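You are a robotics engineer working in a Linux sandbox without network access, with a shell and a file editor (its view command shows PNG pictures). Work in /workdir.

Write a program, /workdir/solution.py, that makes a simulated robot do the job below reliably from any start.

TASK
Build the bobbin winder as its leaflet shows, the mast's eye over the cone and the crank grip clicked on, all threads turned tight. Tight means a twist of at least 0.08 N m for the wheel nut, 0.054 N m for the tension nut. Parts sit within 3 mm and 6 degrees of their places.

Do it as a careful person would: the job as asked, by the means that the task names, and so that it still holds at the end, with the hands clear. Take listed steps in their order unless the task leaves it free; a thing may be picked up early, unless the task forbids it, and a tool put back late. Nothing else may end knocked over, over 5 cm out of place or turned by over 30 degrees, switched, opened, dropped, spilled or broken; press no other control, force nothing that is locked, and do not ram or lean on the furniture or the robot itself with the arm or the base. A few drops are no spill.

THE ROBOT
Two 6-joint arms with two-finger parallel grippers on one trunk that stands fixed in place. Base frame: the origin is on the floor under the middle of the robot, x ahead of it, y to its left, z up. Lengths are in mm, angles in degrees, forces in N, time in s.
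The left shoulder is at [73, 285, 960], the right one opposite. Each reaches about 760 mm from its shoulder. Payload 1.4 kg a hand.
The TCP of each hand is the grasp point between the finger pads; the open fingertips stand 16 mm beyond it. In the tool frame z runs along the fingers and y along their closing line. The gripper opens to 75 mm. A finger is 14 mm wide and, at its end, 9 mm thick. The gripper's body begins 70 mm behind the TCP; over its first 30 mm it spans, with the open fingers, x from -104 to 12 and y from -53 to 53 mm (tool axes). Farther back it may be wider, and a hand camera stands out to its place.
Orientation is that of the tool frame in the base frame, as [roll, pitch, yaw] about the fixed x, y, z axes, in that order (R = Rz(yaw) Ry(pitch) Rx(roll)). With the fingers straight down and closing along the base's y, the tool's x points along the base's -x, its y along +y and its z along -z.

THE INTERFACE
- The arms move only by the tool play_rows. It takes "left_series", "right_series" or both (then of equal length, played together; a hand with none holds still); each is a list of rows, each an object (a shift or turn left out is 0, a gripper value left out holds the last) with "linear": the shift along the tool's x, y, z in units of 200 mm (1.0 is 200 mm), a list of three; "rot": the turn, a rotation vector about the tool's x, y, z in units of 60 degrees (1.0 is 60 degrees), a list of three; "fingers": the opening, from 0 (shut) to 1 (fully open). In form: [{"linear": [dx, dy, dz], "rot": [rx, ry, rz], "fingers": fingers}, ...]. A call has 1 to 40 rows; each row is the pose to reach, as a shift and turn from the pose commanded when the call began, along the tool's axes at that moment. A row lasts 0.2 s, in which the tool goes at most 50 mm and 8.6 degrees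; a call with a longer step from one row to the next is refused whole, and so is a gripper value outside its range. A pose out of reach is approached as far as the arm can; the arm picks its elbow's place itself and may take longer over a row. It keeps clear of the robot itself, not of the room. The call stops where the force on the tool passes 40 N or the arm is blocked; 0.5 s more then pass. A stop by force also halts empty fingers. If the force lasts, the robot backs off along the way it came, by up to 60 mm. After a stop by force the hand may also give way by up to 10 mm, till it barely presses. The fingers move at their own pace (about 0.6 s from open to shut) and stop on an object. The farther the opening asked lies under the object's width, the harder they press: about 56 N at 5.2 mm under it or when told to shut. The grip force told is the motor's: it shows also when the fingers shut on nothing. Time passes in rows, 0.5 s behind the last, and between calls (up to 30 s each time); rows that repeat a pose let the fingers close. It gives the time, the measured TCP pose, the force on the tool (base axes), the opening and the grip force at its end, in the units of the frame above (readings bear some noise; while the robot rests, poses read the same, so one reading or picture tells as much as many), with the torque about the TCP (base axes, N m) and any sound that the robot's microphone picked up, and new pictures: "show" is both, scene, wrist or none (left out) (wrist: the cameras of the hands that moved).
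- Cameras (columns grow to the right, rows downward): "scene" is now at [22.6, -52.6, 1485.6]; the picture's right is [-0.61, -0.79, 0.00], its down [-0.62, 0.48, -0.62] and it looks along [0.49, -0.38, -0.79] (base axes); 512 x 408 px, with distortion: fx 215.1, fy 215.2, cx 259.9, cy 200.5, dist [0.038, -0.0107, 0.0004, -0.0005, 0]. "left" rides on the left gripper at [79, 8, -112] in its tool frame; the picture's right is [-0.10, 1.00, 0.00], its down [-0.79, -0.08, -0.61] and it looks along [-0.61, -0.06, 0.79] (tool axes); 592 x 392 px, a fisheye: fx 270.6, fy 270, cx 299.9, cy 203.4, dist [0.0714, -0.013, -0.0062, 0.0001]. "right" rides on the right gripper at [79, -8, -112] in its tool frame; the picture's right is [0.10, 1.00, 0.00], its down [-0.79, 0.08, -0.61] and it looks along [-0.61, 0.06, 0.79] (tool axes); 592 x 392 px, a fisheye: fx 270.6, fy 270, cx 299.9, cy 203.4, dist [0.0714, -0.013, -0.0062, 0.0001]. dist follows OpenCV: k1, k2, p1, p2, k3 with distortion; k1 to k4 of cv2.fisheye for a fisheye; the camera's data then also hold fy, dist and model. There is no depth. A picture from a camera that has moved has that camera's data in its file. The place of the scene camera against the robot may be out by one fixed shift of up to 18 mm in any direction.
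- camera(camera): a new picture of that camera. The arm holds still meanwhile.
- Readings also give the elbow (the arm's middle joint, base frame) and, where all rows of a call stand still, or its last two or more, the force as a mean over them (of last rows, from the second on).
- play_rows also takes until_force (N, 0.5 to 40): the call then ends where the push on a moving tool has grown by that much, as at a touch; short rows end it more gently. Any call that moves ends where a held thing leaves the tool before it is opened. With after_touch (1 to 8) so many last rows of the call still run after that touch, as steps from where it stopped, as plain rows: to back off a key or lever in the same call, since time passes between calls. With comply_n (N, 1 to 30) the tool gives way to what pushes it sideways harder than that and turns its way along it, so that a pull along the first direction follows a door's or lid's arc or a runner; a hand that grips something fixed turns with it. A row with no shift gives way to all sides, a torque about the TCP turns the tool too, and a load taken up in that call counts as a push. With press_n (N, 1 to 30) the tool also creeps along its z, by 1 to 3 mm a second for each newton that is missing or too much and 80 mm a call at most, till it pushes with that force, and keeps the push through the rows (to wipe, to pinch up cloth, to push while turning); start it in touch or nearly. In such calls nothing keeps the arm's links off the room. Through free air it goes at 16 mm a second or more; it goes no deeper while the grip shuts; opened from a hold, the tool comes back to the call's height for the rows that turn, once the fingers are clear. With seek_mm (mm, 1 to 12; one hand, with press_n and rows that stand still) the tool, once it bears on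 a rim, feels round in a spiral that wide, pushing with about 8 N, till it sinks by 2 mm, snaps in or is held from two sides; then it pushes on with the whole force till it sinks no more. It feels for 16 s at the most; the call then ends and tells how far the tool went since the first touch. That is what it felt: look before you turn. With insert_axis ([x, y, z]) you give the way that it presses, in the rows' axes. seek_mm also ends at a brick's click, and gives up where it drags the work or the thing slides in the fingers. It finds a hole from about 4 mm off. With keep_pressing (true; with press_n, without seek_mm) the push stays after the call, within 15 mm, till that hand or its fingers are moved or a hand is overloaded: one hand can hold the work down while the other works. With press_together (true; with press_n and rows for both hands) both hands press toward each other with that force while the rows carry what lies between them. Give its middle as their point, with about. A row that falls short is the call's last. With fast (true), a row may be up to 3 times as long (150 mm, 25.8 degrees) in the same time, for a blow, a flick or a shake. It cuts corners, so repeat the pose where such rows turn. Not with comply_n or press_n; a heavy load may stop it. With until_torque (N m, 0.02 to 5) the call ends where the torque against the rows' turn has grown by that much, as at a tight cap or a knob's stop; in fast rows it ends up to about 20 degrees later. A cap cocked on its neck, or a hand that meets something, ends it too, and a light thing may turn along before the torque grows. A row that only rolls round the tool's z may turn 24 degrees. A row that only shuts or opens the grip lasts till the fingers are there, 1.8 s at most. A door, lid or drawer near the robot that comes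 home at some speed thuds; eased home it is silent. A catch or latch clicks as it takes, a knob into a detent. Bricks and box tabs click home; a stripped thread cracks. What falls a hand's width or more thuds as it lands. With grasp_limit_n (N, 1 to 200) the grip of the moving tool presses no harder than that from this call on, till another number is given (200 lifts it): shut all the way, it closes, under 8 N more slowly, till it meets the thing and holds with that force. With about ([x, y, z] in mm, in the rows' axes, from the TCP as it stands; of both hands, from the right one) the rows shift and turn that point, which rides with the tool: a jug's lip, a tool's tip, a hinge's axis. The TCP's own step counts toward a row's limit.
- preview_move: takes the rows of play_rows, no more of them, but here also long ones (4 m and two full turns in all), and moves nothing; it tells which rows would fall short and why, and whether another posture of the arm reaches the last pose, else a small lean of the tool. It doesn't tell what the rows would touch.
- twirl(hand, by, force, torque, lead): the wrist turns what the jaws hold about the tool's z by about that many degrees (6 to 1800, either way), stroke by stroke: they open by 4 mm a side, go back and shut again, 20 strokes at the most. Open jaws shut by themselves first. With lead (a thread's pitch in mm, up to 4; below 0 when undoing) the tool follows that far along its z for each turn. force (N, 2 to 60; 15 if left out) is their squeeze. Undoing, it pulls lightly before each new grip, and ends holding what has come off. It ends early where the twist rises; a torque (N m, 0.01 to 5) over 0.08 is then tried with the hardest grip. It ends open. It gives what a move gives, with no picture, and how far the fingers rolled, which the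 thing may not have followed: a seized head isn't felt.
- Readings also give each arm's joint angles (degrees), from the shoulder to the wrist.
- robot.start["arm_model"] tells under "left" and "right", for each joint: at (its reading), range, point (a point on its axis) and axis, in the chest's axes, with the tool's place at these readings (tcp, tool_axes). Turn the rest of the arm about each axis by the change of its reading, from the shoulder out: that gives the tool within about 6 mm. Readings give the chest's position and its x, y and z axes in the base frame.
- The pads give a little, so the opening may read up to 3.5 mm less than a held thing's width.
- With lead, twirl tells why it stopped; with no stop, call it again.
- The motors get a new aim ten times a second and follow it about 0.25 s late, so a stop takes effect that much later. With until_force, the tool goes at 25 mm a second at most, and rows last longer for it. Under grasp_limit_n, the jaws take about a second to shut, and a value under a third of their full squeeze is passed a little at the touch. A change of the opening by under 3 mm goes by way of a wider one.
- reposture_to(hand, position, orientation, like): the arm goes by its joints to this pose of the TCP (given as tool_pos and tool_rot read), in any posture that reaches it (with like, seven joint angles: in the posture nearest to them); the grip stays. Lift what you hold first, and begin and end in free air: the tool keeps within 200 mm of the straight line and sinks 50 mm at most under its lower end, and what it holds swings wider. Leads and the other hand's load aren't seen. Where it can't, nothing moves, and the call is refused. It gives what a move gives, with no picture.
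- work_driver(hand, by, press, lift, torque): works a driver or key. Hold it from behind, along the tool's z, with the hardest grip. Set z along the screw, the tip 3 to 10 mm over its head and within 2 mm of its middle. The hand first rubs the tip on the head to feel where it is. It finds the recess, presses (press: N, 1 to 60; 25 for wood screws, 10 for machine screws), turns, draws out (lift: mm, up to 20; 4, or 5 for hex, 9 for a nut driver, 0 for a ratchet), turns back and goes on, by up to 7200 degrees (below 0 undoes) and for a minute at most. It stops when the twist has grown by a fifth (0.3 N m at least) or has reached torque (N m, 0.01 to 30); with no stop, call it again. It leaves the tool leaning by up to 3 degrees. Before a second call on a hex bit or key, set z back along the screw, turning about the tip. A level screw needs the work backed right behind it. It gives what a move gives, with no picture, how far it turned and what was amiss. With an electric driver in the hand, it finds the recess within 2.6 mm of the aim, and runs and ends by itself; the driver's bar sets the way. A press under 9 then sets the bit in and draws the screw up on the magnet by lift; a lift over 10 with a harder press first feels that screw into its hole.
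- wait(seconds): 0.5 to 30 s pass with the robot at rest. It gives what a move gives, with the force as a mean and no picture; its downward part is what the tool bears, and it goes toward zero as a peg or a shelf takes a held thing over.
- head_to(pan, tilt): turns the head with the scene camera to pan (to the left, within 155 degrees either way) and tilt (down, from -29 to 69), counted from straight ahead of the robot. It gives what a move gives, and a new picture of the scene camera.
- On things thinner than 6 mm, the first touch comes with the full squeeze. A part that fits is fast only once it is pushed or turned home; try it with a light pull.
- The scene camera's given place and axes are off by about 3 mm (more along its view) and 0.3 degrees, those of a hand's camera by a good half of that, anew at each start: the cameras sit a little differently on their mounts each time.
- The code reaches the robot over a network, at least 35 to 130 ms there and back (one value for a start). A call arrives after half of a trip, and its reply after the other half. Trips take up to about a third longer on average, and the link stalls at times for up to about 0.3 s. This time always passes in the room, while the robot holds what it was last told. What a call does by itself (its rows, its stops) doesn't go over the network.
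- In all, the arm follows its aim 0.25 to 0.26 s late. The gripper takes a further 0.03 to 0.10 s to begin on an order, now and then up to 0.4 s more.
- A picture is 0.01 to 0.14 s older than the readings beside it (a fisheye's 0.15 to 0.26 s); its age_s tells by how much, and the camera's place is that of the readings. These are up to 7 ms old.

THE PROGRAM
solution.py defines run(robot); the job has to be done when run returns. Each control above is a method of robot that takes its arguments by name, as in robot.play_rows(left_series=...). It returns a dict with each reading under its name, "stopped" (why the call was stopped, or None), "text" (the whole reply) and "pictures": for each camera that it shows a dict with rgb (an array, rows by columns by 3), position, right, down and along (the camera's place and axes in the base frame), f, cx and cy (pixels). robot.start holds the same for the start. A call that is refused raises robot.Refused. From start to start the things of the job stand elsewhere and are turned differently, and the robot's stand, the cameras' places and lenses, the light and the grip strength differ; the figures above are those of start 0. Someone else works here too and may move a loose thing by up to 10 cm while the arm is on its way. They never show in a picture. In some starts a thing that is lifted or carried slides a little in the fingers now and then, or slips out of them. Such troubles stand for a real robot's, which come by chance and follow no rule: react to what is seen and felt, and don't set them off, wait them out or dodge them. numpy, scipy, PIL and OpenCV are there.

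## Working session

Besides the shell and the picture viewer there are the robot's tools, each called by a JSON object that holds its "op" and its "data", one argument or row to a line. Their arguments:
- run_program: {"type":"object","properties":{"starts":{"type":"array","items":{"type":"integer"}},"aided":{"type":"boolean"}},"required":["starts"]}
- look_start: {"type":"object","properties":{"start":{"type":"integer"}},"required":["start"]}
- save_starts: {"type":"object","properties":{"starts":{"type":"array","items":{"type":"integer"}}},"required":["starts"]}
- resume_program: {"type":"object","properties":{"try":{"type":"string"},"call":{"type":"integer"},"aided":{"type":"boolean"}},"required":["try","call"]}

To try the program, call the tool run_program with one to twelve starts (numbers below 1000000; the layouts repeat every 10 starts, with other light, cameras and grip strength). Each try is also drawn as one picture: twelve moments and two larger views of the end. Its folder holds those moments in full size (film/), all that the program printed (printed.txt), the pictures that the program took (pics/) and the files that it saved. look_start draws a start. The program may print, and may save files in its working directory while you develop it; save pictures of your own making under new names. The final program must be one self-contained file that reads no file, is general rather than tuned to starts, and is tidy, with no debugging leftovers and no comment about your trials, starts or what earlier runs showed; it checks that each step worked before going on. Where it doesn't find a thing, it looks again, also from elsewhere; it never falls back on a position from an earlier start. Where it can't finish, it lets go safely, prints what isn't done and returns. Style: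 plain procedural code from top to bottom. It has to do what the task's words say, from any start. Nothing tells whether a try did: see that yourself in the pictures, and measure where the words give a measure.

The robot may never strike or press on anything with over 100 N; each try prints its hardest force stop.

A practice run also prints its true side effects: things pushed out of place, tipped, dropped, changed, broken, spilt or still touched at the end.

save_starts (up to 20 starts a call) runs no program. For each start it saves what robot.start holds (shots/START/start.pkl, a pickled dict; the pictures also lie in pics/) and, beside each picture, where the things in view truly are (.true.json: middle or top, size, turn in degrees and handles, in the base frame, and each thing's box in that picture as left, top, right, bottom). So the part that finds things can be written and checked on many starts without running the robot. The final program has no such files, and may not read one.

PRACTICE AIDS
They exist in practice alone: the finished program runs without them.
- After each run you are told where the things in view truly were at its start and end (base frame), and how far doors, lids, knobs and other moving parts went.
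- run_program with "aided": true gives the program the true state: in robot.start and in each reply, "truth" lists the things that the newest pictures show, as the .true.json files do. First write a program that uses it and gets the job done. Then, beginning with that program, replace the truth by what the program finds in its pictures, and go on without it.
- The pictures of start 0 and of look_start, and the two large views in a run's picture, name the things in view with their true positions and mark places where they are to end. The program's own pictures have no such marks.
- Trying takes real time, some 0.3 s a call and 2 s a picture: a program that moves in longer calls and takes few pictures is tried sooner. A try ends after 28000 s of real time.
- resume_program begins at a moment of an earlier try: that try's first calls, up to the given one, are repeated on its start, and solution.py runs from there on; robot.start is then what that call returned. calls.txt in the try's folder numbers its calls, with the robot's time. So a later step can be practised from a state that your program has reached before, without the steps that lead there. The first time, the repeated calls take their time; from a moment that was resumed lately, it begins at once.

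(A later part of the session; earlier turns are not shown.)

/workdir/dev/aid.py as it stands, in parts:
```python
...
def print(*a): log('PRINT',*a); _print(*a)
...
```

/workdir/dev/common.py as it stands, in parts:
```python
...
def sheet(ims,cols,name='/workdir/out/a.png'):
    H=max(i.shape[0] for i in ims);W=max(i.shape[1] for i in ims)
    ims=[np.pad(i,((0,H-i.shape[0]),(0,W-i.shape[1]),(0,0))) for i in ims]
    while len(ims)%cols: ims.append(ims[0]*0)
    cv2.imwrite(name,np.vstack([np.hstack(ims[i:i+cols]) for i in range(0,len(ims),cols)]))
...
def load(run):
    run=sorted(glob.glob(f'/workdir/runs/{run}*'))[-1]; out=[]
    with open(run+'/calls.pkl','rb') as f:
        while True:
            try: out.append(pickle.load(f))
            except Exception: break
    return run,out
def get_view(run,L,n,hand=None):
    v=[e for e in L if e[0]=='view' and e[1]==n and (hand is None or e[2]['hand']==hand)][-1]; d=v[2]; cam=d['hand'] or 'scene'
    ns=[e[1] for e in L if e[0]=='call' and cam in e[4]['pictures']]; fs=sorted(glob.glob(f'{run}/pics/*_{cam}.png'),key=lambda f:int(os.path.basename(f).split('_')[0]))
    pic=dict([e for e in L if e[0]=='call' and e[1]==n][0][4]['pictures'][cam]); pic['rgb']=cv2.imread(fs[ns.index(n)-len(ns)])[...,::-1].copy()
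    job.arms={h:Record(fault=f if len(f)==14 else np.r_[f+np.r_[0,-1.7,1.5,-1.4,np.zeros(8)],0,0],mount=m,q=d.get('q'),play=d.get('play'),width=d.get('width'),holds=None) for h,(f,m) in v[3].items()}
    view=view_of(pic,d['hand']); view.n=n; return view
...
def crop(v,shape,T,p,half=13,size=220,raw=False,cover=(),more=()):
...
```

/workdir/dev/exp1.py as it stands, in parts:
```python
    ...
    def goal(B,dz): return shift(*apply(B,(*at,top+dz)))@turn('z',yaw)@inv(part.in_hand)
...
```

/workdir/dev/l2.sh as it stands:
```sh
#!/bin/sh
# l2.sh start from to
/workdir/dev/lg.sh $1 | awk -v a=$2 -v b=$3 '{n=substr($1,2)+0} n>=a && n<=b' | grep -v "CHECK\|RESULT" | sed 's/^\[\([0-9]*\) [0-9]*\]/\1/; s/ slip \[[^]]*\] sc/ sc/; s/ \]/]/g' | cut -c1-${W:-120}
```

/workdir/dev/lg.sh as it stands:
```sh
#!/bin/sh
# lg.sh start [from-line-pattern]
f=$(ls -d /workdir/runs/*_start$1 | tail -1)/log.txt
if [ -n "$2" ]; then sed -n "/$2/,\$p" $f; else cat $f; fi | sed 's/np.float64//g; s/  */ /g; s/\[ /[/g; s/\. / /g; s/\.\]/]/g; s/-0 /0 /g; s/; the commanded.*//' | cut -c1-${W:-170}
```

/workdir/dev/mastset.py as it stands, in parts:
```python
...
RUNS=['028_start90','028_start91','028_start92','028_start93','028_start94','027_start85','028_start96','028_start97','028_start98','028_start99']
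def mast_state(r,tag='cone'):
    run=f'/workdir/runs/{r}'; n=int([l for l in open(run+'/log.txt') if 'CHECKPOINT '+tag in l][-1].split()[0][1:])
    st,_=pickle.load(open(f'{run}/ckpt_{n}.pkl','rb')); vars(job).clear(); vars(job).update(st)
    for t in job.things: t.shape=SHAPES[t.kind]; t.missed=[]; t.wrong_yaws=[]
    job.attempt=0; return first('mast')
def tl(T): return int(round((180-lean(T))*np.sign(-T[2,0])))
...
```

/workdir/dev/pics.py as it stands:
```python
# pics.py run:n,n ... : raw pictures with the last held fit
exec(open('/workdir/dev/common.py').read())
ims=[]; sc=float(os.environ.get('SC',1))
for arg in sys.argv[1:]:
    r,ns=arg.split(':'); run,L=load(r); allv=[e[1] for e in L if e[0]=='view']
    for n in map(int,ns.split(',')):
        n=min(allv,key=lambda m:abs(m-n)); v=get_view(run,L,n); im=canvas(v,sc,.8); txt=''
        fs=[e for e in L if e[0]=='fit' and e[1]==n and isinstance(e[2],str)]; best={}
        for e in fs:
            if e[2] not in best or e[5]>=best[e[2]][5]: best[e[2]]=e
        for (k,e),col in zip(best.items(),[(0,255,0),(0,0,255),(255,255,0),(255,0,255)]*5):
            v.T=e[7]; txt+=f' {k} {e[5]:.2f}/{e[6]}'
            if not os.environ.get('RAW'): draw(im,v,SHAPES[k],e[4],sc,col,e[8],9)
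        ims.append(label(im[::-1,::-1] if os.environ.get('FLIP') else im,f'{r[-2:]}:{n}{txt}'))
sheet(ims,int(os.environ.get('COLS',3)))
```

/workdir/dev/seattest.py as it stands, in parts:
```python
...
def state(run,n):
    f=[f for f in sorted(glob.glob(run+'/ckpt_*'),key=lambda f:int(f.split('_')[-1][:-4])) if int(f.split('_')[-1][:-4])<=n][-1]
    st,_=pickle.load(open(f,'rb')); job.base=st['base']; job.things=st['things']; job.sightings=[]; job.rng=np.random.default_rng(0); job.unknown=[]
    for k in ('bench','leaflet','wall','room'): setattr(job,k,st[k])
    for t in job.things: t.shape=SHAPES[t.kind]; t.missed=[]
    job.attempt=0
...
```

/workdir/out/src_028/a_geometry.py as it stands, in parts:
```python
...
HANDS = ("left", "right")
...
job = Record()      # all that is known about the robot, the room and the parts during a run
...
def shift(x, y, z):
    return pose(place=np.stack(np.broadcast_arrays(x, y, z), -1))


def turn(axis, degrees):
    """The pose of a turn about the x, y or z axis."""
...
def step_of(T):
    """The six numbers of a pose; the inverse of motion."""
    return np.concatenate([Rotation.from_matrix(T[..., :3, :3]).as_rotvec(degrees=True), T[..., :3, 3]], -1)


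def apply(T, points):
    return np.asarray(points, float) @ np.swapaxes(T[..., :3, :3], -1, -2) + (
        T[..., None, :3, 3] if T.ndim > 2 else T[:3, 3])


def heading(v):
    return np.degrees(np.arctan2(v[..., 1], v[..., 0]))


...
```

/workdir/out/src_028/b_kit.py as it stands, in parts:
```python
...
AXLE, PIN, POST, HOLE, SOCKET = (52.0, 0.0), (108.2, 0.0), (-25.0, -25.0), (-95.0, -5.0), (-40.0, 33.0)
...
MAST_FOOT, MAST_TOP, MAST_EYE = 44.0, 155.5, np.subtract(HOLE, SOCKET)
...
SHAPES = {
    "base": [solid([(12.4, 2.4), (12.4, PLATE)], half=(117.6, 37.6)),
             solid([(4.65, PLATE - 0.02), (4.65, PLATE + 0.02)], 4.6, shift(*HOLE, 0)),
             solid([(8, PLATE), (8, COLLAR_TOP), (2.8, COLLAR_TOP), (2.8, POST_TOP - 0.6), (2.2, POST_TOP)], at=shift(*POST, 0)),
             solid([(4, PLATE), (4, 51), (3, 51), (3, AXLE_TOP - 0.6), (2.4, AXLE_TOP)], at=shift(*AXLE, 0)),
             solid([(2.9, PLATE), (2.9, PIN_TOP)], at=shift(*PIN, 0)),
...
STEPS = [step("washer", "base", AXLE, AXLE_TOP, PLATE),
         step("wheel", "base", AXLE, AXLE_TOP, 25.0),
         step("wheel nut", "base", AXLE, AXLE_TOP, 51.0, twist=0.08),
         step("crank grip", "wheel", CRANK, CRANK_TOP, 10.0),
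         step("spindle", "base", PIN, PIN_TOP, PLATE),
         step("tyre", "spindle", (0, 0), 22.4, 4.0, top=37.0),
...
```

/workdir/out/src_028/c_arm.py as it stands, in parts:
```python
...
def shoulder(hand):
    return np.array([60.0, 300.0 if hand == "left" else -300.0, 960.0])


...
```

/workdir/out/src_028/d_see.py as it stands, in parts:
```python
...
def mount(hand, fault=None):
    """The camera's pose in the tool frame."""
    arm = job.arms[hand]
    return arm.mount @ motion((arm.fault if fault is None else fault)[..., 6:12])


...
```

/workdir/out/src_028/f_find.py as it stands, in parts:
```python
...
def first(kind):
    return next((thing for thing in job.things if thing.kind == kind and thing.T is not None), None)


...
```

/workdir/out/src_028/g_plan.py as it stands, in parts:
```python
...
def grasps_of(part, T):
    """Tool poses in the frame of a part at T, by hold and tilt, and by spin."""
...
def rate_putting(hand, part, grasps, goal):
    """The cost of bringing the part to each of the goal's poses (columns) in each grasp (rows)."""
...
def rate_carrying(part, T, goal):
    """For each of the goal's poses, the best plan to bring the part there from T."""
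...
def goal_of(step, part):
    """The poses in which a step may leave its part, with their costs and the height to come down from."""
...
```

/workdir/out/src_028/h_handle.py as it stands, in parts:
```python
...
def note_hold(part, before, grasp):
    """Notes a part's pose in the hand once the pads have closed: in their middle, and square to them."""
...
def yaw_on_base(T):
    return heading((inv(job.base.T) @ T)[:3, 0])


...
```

```bash
cd /workdir; cat > dev/chain.py <<'E'
exec(open('/workdir/dev/mastset.py').read().split("if __name__")[0])
MAST_ARM_HOLDS=[]
for r in RUNS:
    mast=mast_state(r); S=job.base.T@shift(*SOCKET,6); goal=goal_of(STEPS[-1],mast); goal.costs=0*goal.costs; txt=''
    mast.seat=np.eye(4)
    for y in (180,90,270):
        mast.T=S@turn('z',y); txt+=f' | {y}:'
        for p in rate_carrying(mast,mast.T,goal):
            to=round(yaw_on_base(p.to))%360
            if to!=y and p.cost<80: txt+=f' ->{to} {p.hand[0]}{p.cost:.0f} t{tl(p.to@p.grasp)}@{p.grasp[2,3]:.0f}'
    print(r[-2:],txt)
    for h in HANDS:
        g=grasps_of(mast,S).reshape(-1,4,4); goal=goal_of(STEPS[-1],mast); goal.poses=goal.poses[:1]; goal.costs=0.; c=rate_putting(h,mast,g,goal)[:,0]; o=np.argsort(c)[:6]
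        print('    ',h,[f'{c[k]:.0f} t{tl(S@g[k])}@{g[k][2,3]:.0f} h{heading(-(S@g[k])[:3,0]*np.sign(1)):.0f}' for k in o if c[k]<200])
E
python dev/chain.py
```

```text
90  | 180: ->270 r13 t40@112 | 90: ->0 r34 t35@112 ->180 r72 t40@137 | 270: ->180 r17 t40@87 ->0 r38 t60@109
     left ['67 t80@130 h-22', '75 t80@130 h-62', '80 t80@130 h-32', '80 t90@127 h158', '82 t70@107 h-52', '83 t90@127 h168']
     right ['2 t25@65 h18', '2 t25@65 h28', '2 t30@65 h18', '2 t25@65 h38', '2 t30@65 h28', '2 t25@65 h8']
91  | 180: ->90 l14 t15@112 ->270 l17 t15@112 ->0 l20 t-5@87 | 90: ->270 l11 t-5@87 ->0 l12 t5@112 ->180 l14 t15@112 | 270: ->90 l11 t-5@87 ->0 l12 t5@112 ->180 l17 t15@112
     left ['2 t0@64 h-15', '2 t0@64 h-5', '2 t0@64 h-25', '2 t5@65 h-15', '2 t5@65 h-5', '2 t5@65 h-25']
     right ['6 t55@85 h85', '6 t45@86 h55', '7 t55@63 h85', '7 t45@86 h45', '7 t60@84 h85', '9 t60@84 h95']
92  | 180: ->90 r23 t70@82 ->270 l25 t60@84 | 90: ->0 l11 t55@85 ->180 r23 t70@82 | 270: ->0 l10 t50@86 ->180 l25 t60@84
     left ['2 t25@65 h-9', '2 t25@65 h1', '2 t30@65 h-19', '2 t30@65 h-9', '2 t30@65 h-29', '2 t30@65 h1']
     right ['3 t45@64 h41', '3 t45@64 h31', '3 t45@64 h51', '4 t45@86 h41', '4 t50@86 h41', '4 t45@86 h31']
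93  | 180: ->270 r14 t35@112 ->0 r28 t5@87 ->90 r28 t10@87 | 90: ->0 r13 t15@112 ->180 r28 t10@87 ->270 r72 t0@86 | 270: ->0 r12 t50@86 ->180 r14 t15@112
     left ['12 t60@84 h1', '13 t45@86 h-29', '18 t50@86 h-9', '19 t50@111 h-19', '20 t60@62 h1', '20 t55@85 h-9']
     right ['2 t15@65 h21', '2 t15@65 h11', '2 t15@65 h31', '2 t20@65 h21', '2 t20@65 h11', '2 t15@65 h1']
94  | 180: ->270 l15 t35@112 ->90 l18 t45@86 | 90: ->0 l18 t10@87 ->180 l18 t45@86 ->270 l34 t5@87 | 270: ->180 l16 t45@86 ->0 l24 t10@87 ->90 l34 t5@87
     left ['2 t10@65 h14', '2 t10@65 h-26', '2 t15@65 h14', '2 t10@65 h24', '2 t15@65 h-26', '2 t20@65 h14']
     right ['43 t70@82 h44', '52 t70@82 h54', '53 t80@105 h44', '56 t80@105 h34', '57 t80@105 h64', '63 t80@105 h54']
85  | 180: ->0 l9 t-15@65 ->270 l13 t40@87 ->90 l14 t15@112 | 90: ->270 l8 t-15@87 ->0 l12 t5@112 ->180 l14 t15@112 | 270: ->90 l8 t-15@87 ->0 l12 t5@112 ->180 l14 t15@112
     left ['2 t0@64 h-3', '2 t0@64 h-13', '2 t0@64 h7', '2 t5@65 h-3', '2 t0@64 h-23', '2 t5@65 h-13']
     right ['10 t60@62 h77', '10 t60@84 h77', '14 t55@85 h47', '17 t60@62 h67', '18 t60@84 h47', '19 t70@82 h77']
96  | 180: ->0 l12 t-10@87 ->270 l14 t35@112 ->90 l18 t5@137 | 90: ->270 l11 t-10@87 ->0 l12 t10@112 ->180 l18 t5@137 | 270: ->90 l11 t-10@87 ->0 l12 t0@111 ->180 l14 t15@112
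     left ['2 t0@64 h-30', '2 t5@65 h-30', '2 t10@65 h-30', '2 t0@64 h-40', '2 t20@65 h10', '2 t-5@65 h-40']
     right ['5 t55@85 h70', '7 t55@63 h70', '7 t60@84 h70', '8 t60@84 h80', '8 t55@63 h80', '8 t55@85 h80']
97  | 180: ->270 r12 t5@112 ->0 r13 t-5@112 ->90 r13 t55@85 | 90: ->0 r11 t50@86 ->180 r13 t55@85 | 270: ->180 r12 t5@112 ->0 r12 t5@112 ->90 r26 t-15@112
     left ['5 t55@85 h-47', '5 t55@85 h-57', '5 t55@85 h-37', '5 t55@85 h-67', '6 t55@63 h-47', '6 t55@63 h-57']
     right ['2 t0@64 h13', '2 t0@64 h3', '2 t5@65 h13', '2 t5@65 h3', '2 t0@64 h-7', '2 t0@64 h23']
98  | 180: ->90 l15 t30@112 ->270 l19 t45@86 | 90: ->180 l17 t45@86 ->0 r77 t50@136 | 270: ->0 l16 t15@112 ->180 l19 t45@86
     left ['2 t15@65 h-25', '2 t15@65 h-15', '2 t15@65 h-35', '2 t20@65 h-25', '2 t20@65 h-15', '2 t20@65 h-35']
     right ['3 t40@87 h55', '4 t40@87 h65', '4 t40@87 h45', '4 t45@86 h55', '4 t40@87 h25', '4 t45@64 h85']
99  | 180: ->90 r23 t70@82 ->270 l68 t60@84 | 90: ->0 l11 t50@86 ->180 r23 t70@82 | 270: ->0 l10 t50@86 ->180 l68 t60@84
     left ['2 t25@65 h-14', '2 t25@65 h-4', '2 t30@65 h-14', '2 t30@65 h-24', '2 t30@65 h-4', '2 t30@65 h-34']
     right ['4 t50@86 h36', '4 t50@86 h46', '4 t50@64 h36', '4 t50@64 h46', '4 t50@86 h26', '4 t50@64 h26']
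```

```bash
cd /workdir; W=170 dev/l2.sh 92 915 945; W=170 dev/l2.sh 99 1190 1260 | head -40; SC=1.5 COLS=2 python dev/pics.py 028_start92:921,924,928,932
```

```text
915 seated True 2 seen [-0.4 0.3 0.2] true [-0.8 -0.1 0.3 2]
915 eye False 89.92
918 STEP mast 5
918 pick mast left tilt 49 at [7 0 86]
919 takeover moved [-0.1 0.2 -0.5 0.3 0.1 0.1] 4.2
921 see mast pick 0.54 0.66 [1.7 0.4 0.2]
925 see mast pick 0.69 0.64 [-0.2 0.9 0.6]
928 picked w 2.4 sc 0.63 slip [0 0 0 0 0 0] err [-4.3 -2.2 -1.9 2] SLID 8.82
928 work yaw 0.0 stroke 0.0 tilt 44
931 near [0 -1.5 14.1] true [-2.6 4.2 12 7] sc 0.63 0.65 SLID 8.82
933 near [-0.7 -0.5 7.5] true [-3.4 5.8 5.1 7] sc 0.62 0.66 SLID 8.82
934 in? False [2.3 0.7 -1.8]
935 touch [1.8 -1.2 -1.3] true [-1.8 6 -3.7 7] sc 0.64 0.64 SLID 8.82
936 rub [-0.2 0.4] 2.0 [2.1 -2.3 -1.1]
936 in? False [2.1 -2.3 -1.1]
937 rub [-1.4 1.7] 2.7 [-1.2 1 -0.6]
937 in? False [-1.2 1 -0.6]
937 withdraw
942 near [-0.9 0.3 15.3] true [-7.3 10.5 12 7] sc 0.57 0.68 SLID 8.82
944 in? False [1.7 1.4 -1.7]
945 touch [1 1.5 -0.7] true [-5.3 11.6 -3.8 7] sc 0.61 0.65 SLID 8.82
1192 see mast pick 0.66 0.66 [0.2 0.2 -1]
1196 see mast pick 0.56 0.59 [0 0.9 0.2]
1199 picked w 1.9 sc 0.61 slip [-0.2 -0.4 -0.7 1.8 -0.8 0.2] err [-0.6 0.7 0.8 1]
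1199 work yaw 90.0 stroke 0.0 tilt 35
1202 near [-2.2 -0.2 17.4] true [-2.3 -0.2 18 1] sc 0.59 0.76
1204 near [-0.7 0.8 6.8] true [-1.4 0.8 8.1 1] sc 0.57 0.74
1205 in? False [2.9 -0.6 -1.2]
1206 touch [3.2 -2.3 -0.2] true [2.3 -1.3 0.6 1] sc 0.35 0.65
1207 rub [-0.5 0.3] 2.0 [0.6 -2.7 -0.3]
1207 in? False [0.6 -2.7 -0.3]
1208 rub [-0.8 1.9] 2.7 [-0.2 -0.8 -1]
1208 in? False [-0.2 -0.8 -1]
1208 withdraw
1213 near [-2.1 -2.7 13.9] true [-2.8 1.4 14.3 2] sc 0.35 0.74
1215 in? False [2.1 0.4 -1.5]
1216 touch [0.6 2.6 -0.9] true [0.3 7.3 -0.2 2] sc 0.34 0.74
1217 rub [-0.6 -0.2] 2.2 [0.6 -2 -1.1]
1217 in? False [0.6 -2 -1.1]
1218 rub [-1 1] 2.9 [-1.3 -3.5 -1.3]
1218 in? False [-1.3 -3.5 -1.3]
1218 withdraw
1223 near [2.1 -2.4 12.8] true [2.1 4.4 13.1 4] sc 0.28 0.74
1225 in? True [12.8 1.2 -12.6]
1227 push 3 [-5.7 -6.8 -14]
1228 touch [-7 -7.9 -12.8] true [1.5 4.4 -11.3 8] sc 0.29 0.72
1229 rub [0 0] 2.0 [14.4 4.9 -27.3]
1230 push 6 [21.9 5.6 -35.4]
1231 touch [21.4 6.3 -34.8] true [28.5 19.3 -32.7 14] sc 0.27 0.7
1231 lowered False
1232 touch [20.9 6.9 -34.6] true [28.2 19.5 -32.6 14] sc 0.25 0.71
1232 withdraw
1241 near [2.8 0.6 11.9] true [12.2 9.1 13.8 10] sc 0.21 0.74
1243 in? True [16.3 4.9 -16]
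1245 push 4 [10.3 6.3 -35.6]
1246 touch [8.6 6.8 -35] true [20.7 16.2 -32.1 13] sc 0.29 0.73
1246 lowered True
1258 FIND AGAIN mast
```

View /workdir/out/a.png

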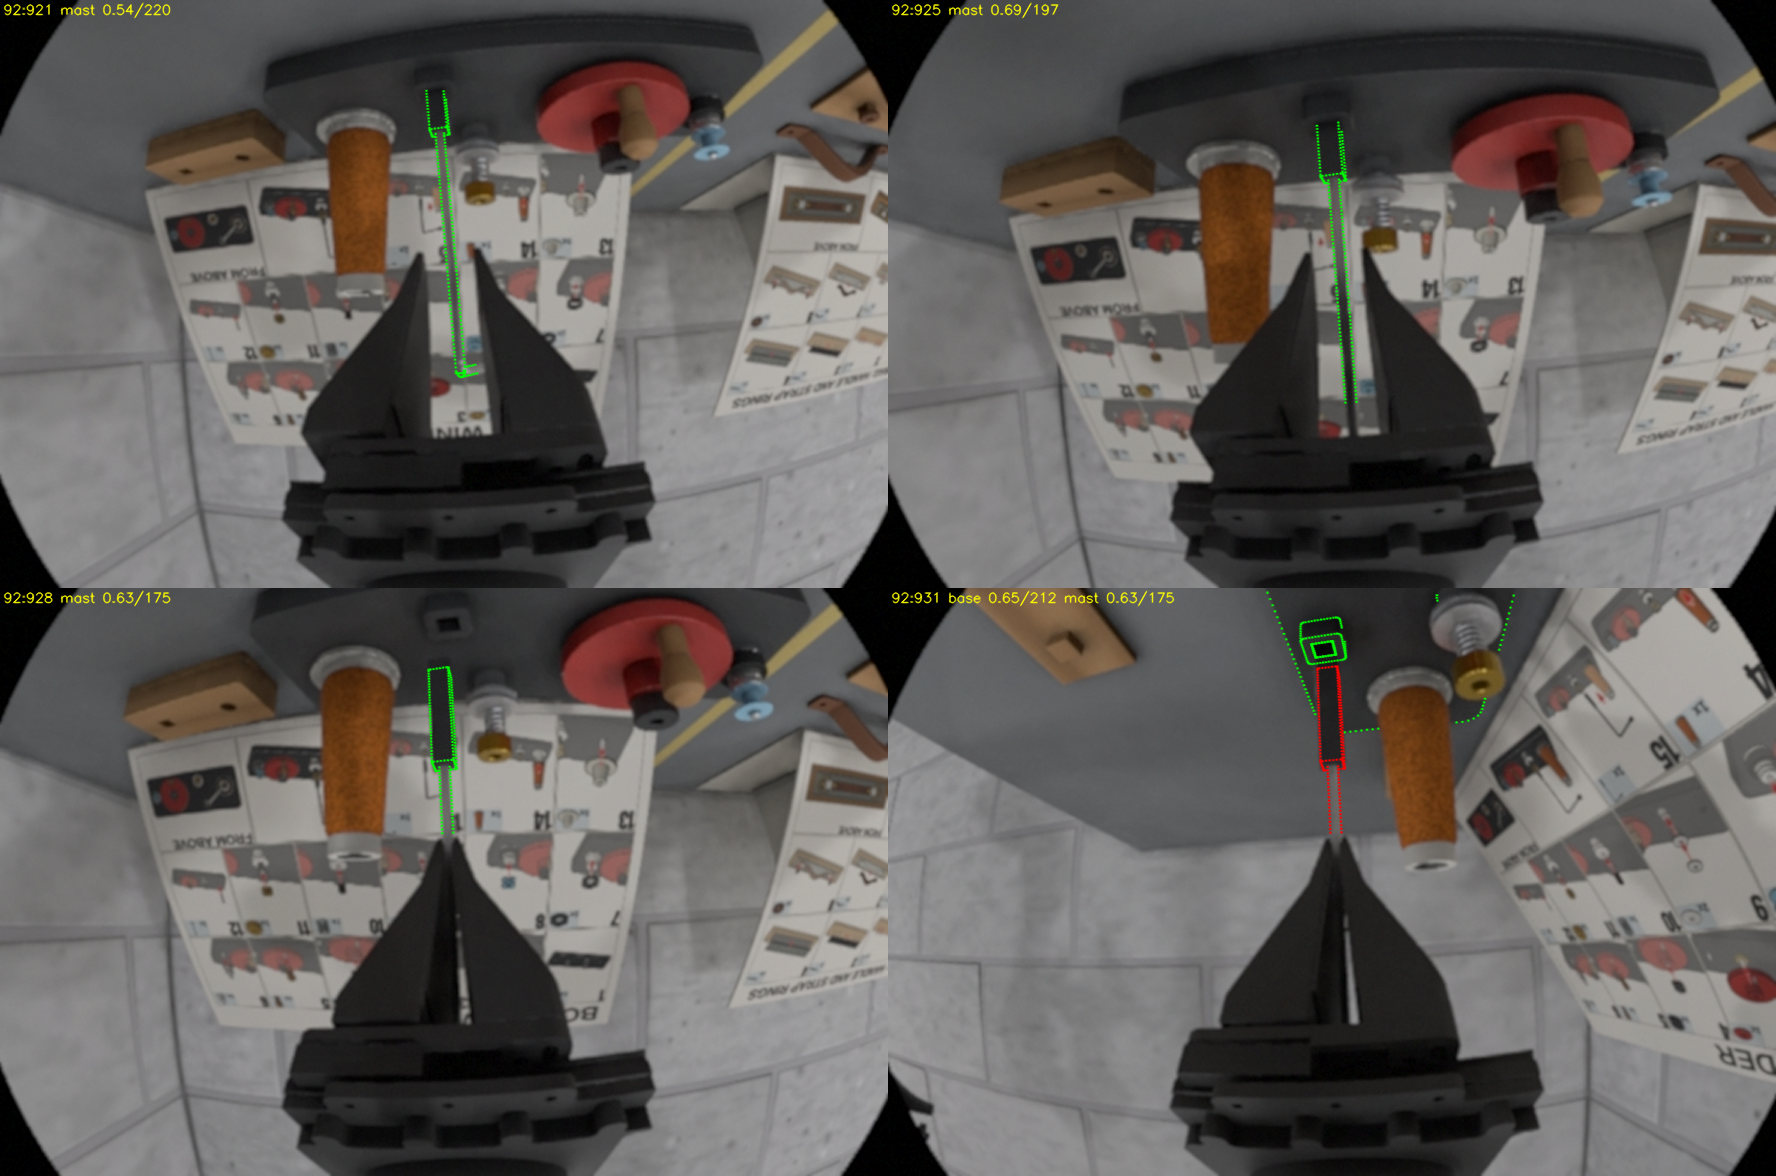

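```bash
cd /workdir; cat > dev/t92.py <<'E'
exec(open('/workdir/dev/seattest.py').read().split("if __name__")[0])
run,L=load('028_start92'); state(run,900)
v=get_view(run,L,928); fs=[e for e in L if e[0]=='fit' and e[1]==928]
print(len(fs)); T=v.T@inv(mount('left'))
for e in fs: print(e[2], step_of(inv(T)@e[3]), step_of(inv(e[3])@e[4]), round(e[5],2), e[6])
f925=[e for e in L if e[0]=='fit' and e[1] in (921,925)]
for e in f925: print(e[1],step_of(inv(job.base.T@shift(*SOCKET,6)@turn('z',90))@e[3]),step_of(inv(job.base.T@shift(*SOCKET,6)@turn('z',90))@e[4]))
v5=get_view(run,L,925); T5=v5.T@inv(mount('left')); before=inv(T5)@f925[-1][4]
print('before',step_of(before)); 
p=Record(); note_hold(p,before,inv(before)); print(step_of(p.grasped))
ims=[crop(v,SHAPES['mast'],T@p.grasped,(0,0,35),55,700,more=[(SHAPES['mast'],fs[-1][4],())]),crop(v,SHAPES['mast'],T@p.grasped,(0,0,35),55,700,raw=True)]
sheet(ims,2)
E
python dev/t92.py
```

```text
33
mast [161.31  -6.39 -75.17  61.37  -0.    60.49] [-0.27 -0.45  1.64  0.69 -0.65 -0.08] 0.36 178
mast [161.31  -6.39 -75.17  59.84  -0.    59.2 ] [-0.29  0.43  1.2  -0.65 -0.66 -0.27] 0.33 175
mast [161.31  -6.39 -75.17  62.9   -0.    61.78] [-0.17  0.42  1.15 -0.67 -0.53  0.72] 0.33 180
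mast [161.31  -6.39 -75.17  58.31  -0.    57.92] [-0.14  0.18  1.71 -0.3  -0.47 -0.41] 0.32 180
mast [161.31  -6.39 -75.17  64.43  -0.    63.06] [ 0.07 -0.64  0.97  0.91 -0.27  0.39] 0.34 182
mast [165.83  -6.57 -65.28  54.64  -0.    67.59] [-1.29 -0.27  0.45  0.42 -1.63  0.09] 0.61 173
mast [156.21  -6.19 -84.77  67.19  -0.    52.63] [ 0.24 -0.62  1.95  0.87 -0.2   0.33] 0.33 191
mast [170.26  -6.74 -53.64  45.95  -0.    74.62] [-0.71  0.28  3.66 -0.38 -0.78 -0.13] 0.59 164
mast [149.69  -5.93 -95.32  72.61  -0.    42.85] [ 0.24 -0.45  0.06  0.55 -0.28  0.41] 0.31 199
mast [174.65  -6.92 -38.68  33.86  -0.    81.6 ] [-0.2  -0.82  4.75  1.26 -0.02  0.37] 0.52 158
mast [ 140.57   -5.57 -107.81   77.38   -0.     29.73] [ 0.3   0.15 -1.63 -0.24 -0.12 -0.04] 0.32 216
mast [161.31  -6.39 -75.17  63.63   0.13  62.46] [-0.59  0.28  4.14 -0.39 -0.87  0.1 ] 0.38 182
mast [165.83  -6.57 -65.28  56.9    0.13  69.56] [-1.37 -0.63  0.17  0.95 -1.65  1.4 ] 0.63 175
mast [156.21  -6.19 -84.77  69.45   0.13  54.6 ] [ 0.14 -0.46  1.64  0.63 -0.11  0.22] 0.36 195
mast [170.26  -6.74 -53.64  48.21   0.13  76.59] [-0.88 -0.64  3.    1.01 -0.94  0.38] 0.59 168
mast [149.69  -5.93 -95.32  74.87   0.13  44.82] [ 0.26 -0.31 -1.34  0.39 -0.1  -0.09] 0.34 203
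mast [174.65  -6.92 -38.68  36.12   0.13  83.57] [-0.18 -0.52  5.09  0.85  0.04 -0.35] 0.54 163
mast [ 140.57   -5.57 -107.81   79.64    0.13   31.7 ] [ 0.61 -0.09 -1.39  0.23  0.22  0.23] 0.31 230
mast [161.31  -6.39 -75.17  65.89   0.26  64.43] [-0.64 -0.23  4.11  0.42 -0.85  0.01] 0.35 186
mast [165.83  -6.57 -65.28  59.16   0.26  71.53] [-1.25 -0.12  0.71  0.21 -1.48  0.02] 0.6 178
mast [156.21  -6.19 -84.77  71.71   0.26  56.57] [-0.2   0.02  1.93 -0.05 -0.41 -0.02] 0.36 196
mast [170.26  -6.74 -53.64  50.47   0.26  78.56] [-0.87 -0.43  3.05  0.65 -0.86  1.11] 0.63 171
mast [149.69  -5.93 -95.32  77.12   0.26  46.79] [ 0.39  0.51  0.36 -0.88  0.26  0.31] 0.36 215
mast [174.65  -6.92 -38.68  38.38   0.26  85.54] [-0.34 -0.96  5.12  1.47 -0.06  0.6 ] 0.58 166
mast [ 140.57   -5.57 -107.81   81.9     0.26   33.67] [ 0.43  0.43 -2.02 -0.71  0.29 -0.28] 0.3 245
mast [161.31  -6.39 -75.17  68.9    0.44  67.06] [-0.58  0.14  2.75 -0.15 -0.61 -0.14] 0.36 188
mast [165.83  -6.57 -65.28  62.17   0.44  74.15] [-1.26 -0.08  0.96  0.14 -1.39  0.47] 0.58 182
mast [156.21  -6.19 -84.77  74.72   0.44  59.2 ] [-0.13 -0.32  1.93  0.52 -0.14 -0.14] 0.36 212
mast [170.26  -6.74 -53.64  53.48   0.44  81.19] [-0.69  0.19  3.81 -0.22 -0.61 -0.31] 0.6 177
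mast [149.69  -5.93 -95.32  80.13   0.44  49.42] [-0.01 -0.23 -0.42  0.51 -0.05  0.03] 0.35 223
mast [174.65  -6.92 -38.68  41.39   0.44  88.17] [-0.29 -0.37  5.3   0.64  0.06  0.07] 0.6 177
mast [ 140.57   -5.57 -107.81   84.91    0.44   36.3 ] [ 0.17 -0.17 -1.    0.21  0.09  0.03] 0.31 265
mast [164.24  -6.   -65.78  56.73   1.7   67.79] [-0.  0. -0.  0.  0.  0.] 0.63 175
921 [ 1.52 -1.45 -0.17  1.28  0.61  0.22] [ 1.71 -1.57 -0.57 -0.06  1.67  0.38]
925 [ 1.71 -1.57 -0.57 -0.06  1.67  0.29] [ 1.57 -1.63  1.42 -0.63  0.92  0.89]
before [160.82  -7.73 -74.97  61.     1.28  60.5 ]
[160.87  -7.77 -75.    61.     1.18  60.5 ]
```

```bash
cd /workdir; cat dev/sub.py; cat >> dev/mastset.py <<'E'
E
python - <<'E'
s=open('/workdir/dev/mastset.py').read()
s=s.replace("    job.attempt=0; return first('mast')","""    job.attempt=0; m=first('mast')
    if r in INSP:
        f=f'/workdir/out/insp_{r}.pkl'
        if not os.path.exists(f):
            _,L=load(r); pickle.dump([e for e in L if e[0]=='fit' and e[1]==INSP[r] and e[2]=='mast'][0][3],open(f,'wb'))
        m.T=pickle.load(open(f,'rb'))
    return m""").replace("def mast_state","INSP={'028_start96':756,'028_start99':789,'028_start93':745,'028_start90':634}\ndef mast_state")
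open('/workdir/dev/mastset.py','w').write(s)
E
cat > dev/t6.py <<'E'
exec(open('/workdir/dev/mastset.py').read().split("if __name__")[0])
for r in ('028_start96','027_start85','028_start99','028_start93'):
    m=mast_state(r); P=apply(m.T,[(0,0,0),(0,0,44),(0,0,MAST_TOP),(*MAST_EYE,MAST_TOP)])
    print(r,P.round(0).tolist(),'wall gap',(apply(inv(job.bench),P)[:,1]+job.wall).round(0),[norm((P-shoulder(h))[:,:2],axis=1).round(0) for h in HANDS])
E
python dev/t6.py
```

```text
def sub(f,a,b,n=1):
    f=[x for x in __import__('glob').glob('/workdir/src/*.py') if x.split('/')[-1].startswith(f)][0] if '/' not in f else f
    s=open(f).read(); assert a in s,(f,a); open(f,'w').write(s.replace(a,b,n))
def between(f,a,b,new):
    f=[x for x in __import__('glob').glob('/workdir/src/*.py') if x.split('/')[-1].startswith(f)][0] if '/' not in f else f
    s=open(f).read(); i=s.index(a); j=s.index(b,i+1) if b else len(s); open(f,'w').write(s[:i]+new+s[j:])
028_start96 [[647.0, -181.0, 744.0], [681.0, -153.0, 744.0], [768.0, -83.0, 744.0], [726.0, -31.0, 751.0]] wall gap [17. 13.  2. 68.] [array([759., 769., 805., 744.]), array([599., 638., 740., 718.])]
027_start85 [[751.0, -55.0, 747.0], [754.0, -11.0, 746.0], [762.0, 100.0, 742.0], [701.0, 106.0, 770.0]] wall gap [ 20.  49. 122. 168.] [array([777., 761., 730., 670.]), array([734., 752., 808., 759.])]
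028_start99 [[815.0, -63.0, 747.0], [788.0, -28.0, 746.0], [719.0, 60.0, 745.0], [675.0, 26.0, 782.0]] wall gap [ 24.  67. 178. 185.] [array([837., 798., 702., 673.]), array([791., 777., 751., 696.])]
028_start93 [[350.0, -427.0, 748.0], [380.0, -459.0, 747.0], [455.0, -541.0, 746.0], [504.0, -496.0, 750.0]] wall gap [120.  87.   5.  51.] [array([782., 824., 929., 911.]), array([316., 357., 463., 486.])]
```

```bash
cd /workdir; awk '/STEP tyre 0/{p=1} p' runs/028_start95/log.txt | head -24 | cut -c1-170; awk '/STEP tyre 0/{p=1} p' runs/027_start85/log.txt | head -12 | cut -c1-170;  cat dev/pickset.py dev/picktest4.py | cut -c1-260
```

```text
[332 680] STEP tyre 0
[337 693]   see tyre insp 0.66 0.78 [-1.4  2.8 -3.4]
[337 693]  pick tyre right tilt 50 at [-6.  3. 18.]
[338 699]   takeover moved [-0.1  1.  -1.6  1.1  0.   0.1] 5.7
[340 700]   see tyre pick 0.31 0.36 [1.  1.8 1.9]
[340 700] PRINT Trying the tyre again: the tyre isn't where it was
[348 716] STEP tyre 1
[353 728]   see tyre insp 0.74 0.82 [ 4.6  3.4 -0.9]
[353 728]  pick tyre right tilt 50 at [-7.  2. 18.]
[356 736]   see tyre pick 0.77 0.8 [ 2.   1.8 -0.1]
[359 742]   see tyre pick 0.56 0.71 [0.2 0.  0.2]
[360 744] PRINT Trying the tyre again: the fingers missed the tyre
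[364 749]   takeover moved [ 0.2  0.   1.  -0.   0.  -0.1] 1.0
[368 759] STEP tyre 2
[371 764]   see tyre insp 0.17 0.02 [4.7 6.  0.9]
[376 777]   see tyre insp 0.17 0.06 [3.5 3.7 1.3]
[376 777]  FIND AGAIN tyre
[380 781]   takeover moved [-0.  -0.3  0.4 -0.2  0.1  0. ] 1.8
[384 793]  find tyre True 2 [ 0.9 -4.4 -0.5  0. ]
[384 793] PRINT Trying the tyre again: no hand can bring the tyre to its place
[390 802] STEP tyre 3
[395 815]   see tyre insp 0.68 0.83 [3.7 2.2 0. ]
[395 815] PRINT Trying the tyre again: no hand can bring the tyre to its place
[403 830] STEP tyre 4
[276 588] STEP tyre 0
[281 600]   see tyre insp 0.55 0.75 [-5.   1.4 -3.7]
[281 600]  pick tyre right tilt 50 at [-6.  3. 18.]
[282 606]   takeover moved [ 0.   0.8 -0.8  0.7 -0.1 -0. ] 5.3
[284 607]   see tyre pick 0.14 0.13 [ 3.8 -7.4  0.5]
[284 607] PRINT Trying the tyre again: the tyre isn't where it was
[292 623] STEP tyre 1
[293 624]   takeover moved [ 0.  -0.  -0.4  0.2 -0.  -0. ] 1.7
[297 635]   see tyre insp 0.5 0.7 [4.4 0.4 0.3]
[297 635]  pick tyre right tilt 50 at [-6.  3. 18.]
[300 642]   see tyre pick 0.8 0.75 [2.6 2.6 0.2]
[304 651]   see tyre pick 0.5 0.7 [1.  1.9 0.2]
# collects the looks of every pick that is followed by a measure with the base in view
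exec(open('/workdir/dev/seattest.py').read().split("if __name__")[0])
import re,copy
NAMES={'washer':'thrust washer','wheel':'drive wheel','wheel nut':'wheel nut','crank grip':'crank grip','spindle':'winder spindle','tyre':'rubber tyre','bobbin':'plastic bobbin','disc':'tension disc','spring':'tension spring','tension nut':'tension nut','rod':
os.makedirs('/workdir/out/picks',exist_ok=True)
for run in sorted(glob.glob('/workdir/runs/'+sys.argv[1])):
    lines=open(run+'/log.txt').read().split('\n'); run,L=load(run.split('/')[-1]); looks=[]; items=[]
    for i,l in enumerate(lines):
        if not l.startswith('['): continue
        n=int(l[1:].split()[0]); m=re.search(r'\]  pick (.*) (left|right) ',l)
        if m: looks=[]; kind=m[1]
        elif 'see ' in l and ' pick ' in l: looks.append(n)
        elif 'laid' in l or 'PRINT' in l: looks=[]
        elif '  near' in l and looks and kind in NAMES:
            state(run,n); part=[t for t in job.things if t.kind==kind and not t.done][0]; e0=[e for e in L if e[0]=='fit' and e[2]==kind and e[1]==looks[0]][0]; part.T=None; ts=[]
            for n2 in [int(x[1:].split()[0]) for x in lines[i:i+8] if '  near' in x or '  touch' in x][:3]:
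                v=get_view(run,L,n2); b=sight_base(v,keep=False); anchor(v,False); c=[e for e in L if e[0]=='call' and e[1]==n2][0][4].get('truth',[])
                bs=[t for t in c if t['name']=='winder base']; c=[t for t in c if t['name']==NAMES[kind]]
                if not c or not bs or b.score<.55: continue
                B=shift(*bs[0]['centre'][:2],TABLE)@turn('z',bs[0]['yaw']); t=max(c,key=lambda t:t['centre'][2])
                if t['tilt']<5: ts.append(apply(inv(v.T)@job.base.T@inv(B),t['centre']))
            if ts:
                pics=[]
                for m in looks:
                    e=[e for e in L if e[0]=='fit' and e[2]==kind and e[1]==m][-1]; w=get_view(run,L,m); w.T=e[7]; del w.slopes; pics.append((w,e[4],e[5]))
                items.append(Record(tag=f'{run[-2:]}:{looks[0]}',kind=kind,true=np.mean(ts,0),tall=t['size'][2],T0=e0[3],pics=pics,job={k:copy.copy(x) for k,x in vars(job).items() if k!='rng'},hand=v.hand))
            looks=[]
    pickle.dump(items,open(f'/workdir/out/picks/{run[-11:]}.pkl','wb')); print(run,len(items),flush=True)
exec(open('/workdir/dev/common.py').read())
import collections
items=[m for f in sorted(glob.glob('/workdir/out/picks/*.pkl')) for m in pickle.load(open(f,'rb'))]
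def variant(m,part,a1,z1,s1,a2,z2,s2,mix):
    h=m.T0[2,3]; T=m.T0; ok=1
    for i,(v,_,_) in enumerate(m.pics[:2]):
        a,z,s,share=((a1,z1,s1,1),(a2,z2,s2,mix))[i]
        suppose(part,shift(0,0,h-T[2,3])@T,a,0.3,z); seen=T if i else part.T
        f=fit_thing(v,part,s)
        if f.good or f.score>.55: T=seen@motion(share*step_of(inv(seen)@f.T))
        elif not i: ok=0
    return T,ok
V=eval(sys.argv[1]); R=collections.defaultdict(list); bad=np.zeros(len(V)); S=collections.defaultdict(list)
for m in items:
    vars(job).update(m.job); part=[t for t in job.things if t.kind==m.kind and t.T is None][0]
    for t in job.things: t.shape=SHAPES[t.kind]
    for v,_,_ in m.pics: v.slopes=slopes_of(v.rgb)
    v=m.pics[min(1,len(m.pics)-1)][0]; vl=m.pics[-1][0]; y=(v.T@inv(mount(m.hand)))[:3,1]; errs=[]; rs=[variant(m,part,*k) for k in V]; bad+=[1-r[1] for r in rs]
    el=np.degrees(np.arcsin(unit(vl.T[:3,3]-m.T0[:3,3])[2]))
    for T,_ in rs:
        d=apply(T,(0,0,m.tall/2))-apply(vl.T,m.true); d-=y*(d@y); errs.append(norm(d))
    R[m.kind].append(errs); S['graze' if el<30 else 'mid' if el<45 else 'steep'].append(errs)
    if max(errs)>4: print(m.tag,m.kind,round(el),np.round(errs,1))
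    for v,_,_ in m.pics: del v.slopes; vars(v).pop('tints',None)
for k,v in [*R.items(),*S.items()]: print(f'{k:12s}',len(v),np.sqrt(np.mean(np.square(v),0)).round(2))
print('all',np.sqrt(np.mean(np.square(np.vstack(list(R.values()))),0)).round(2),bad)
```

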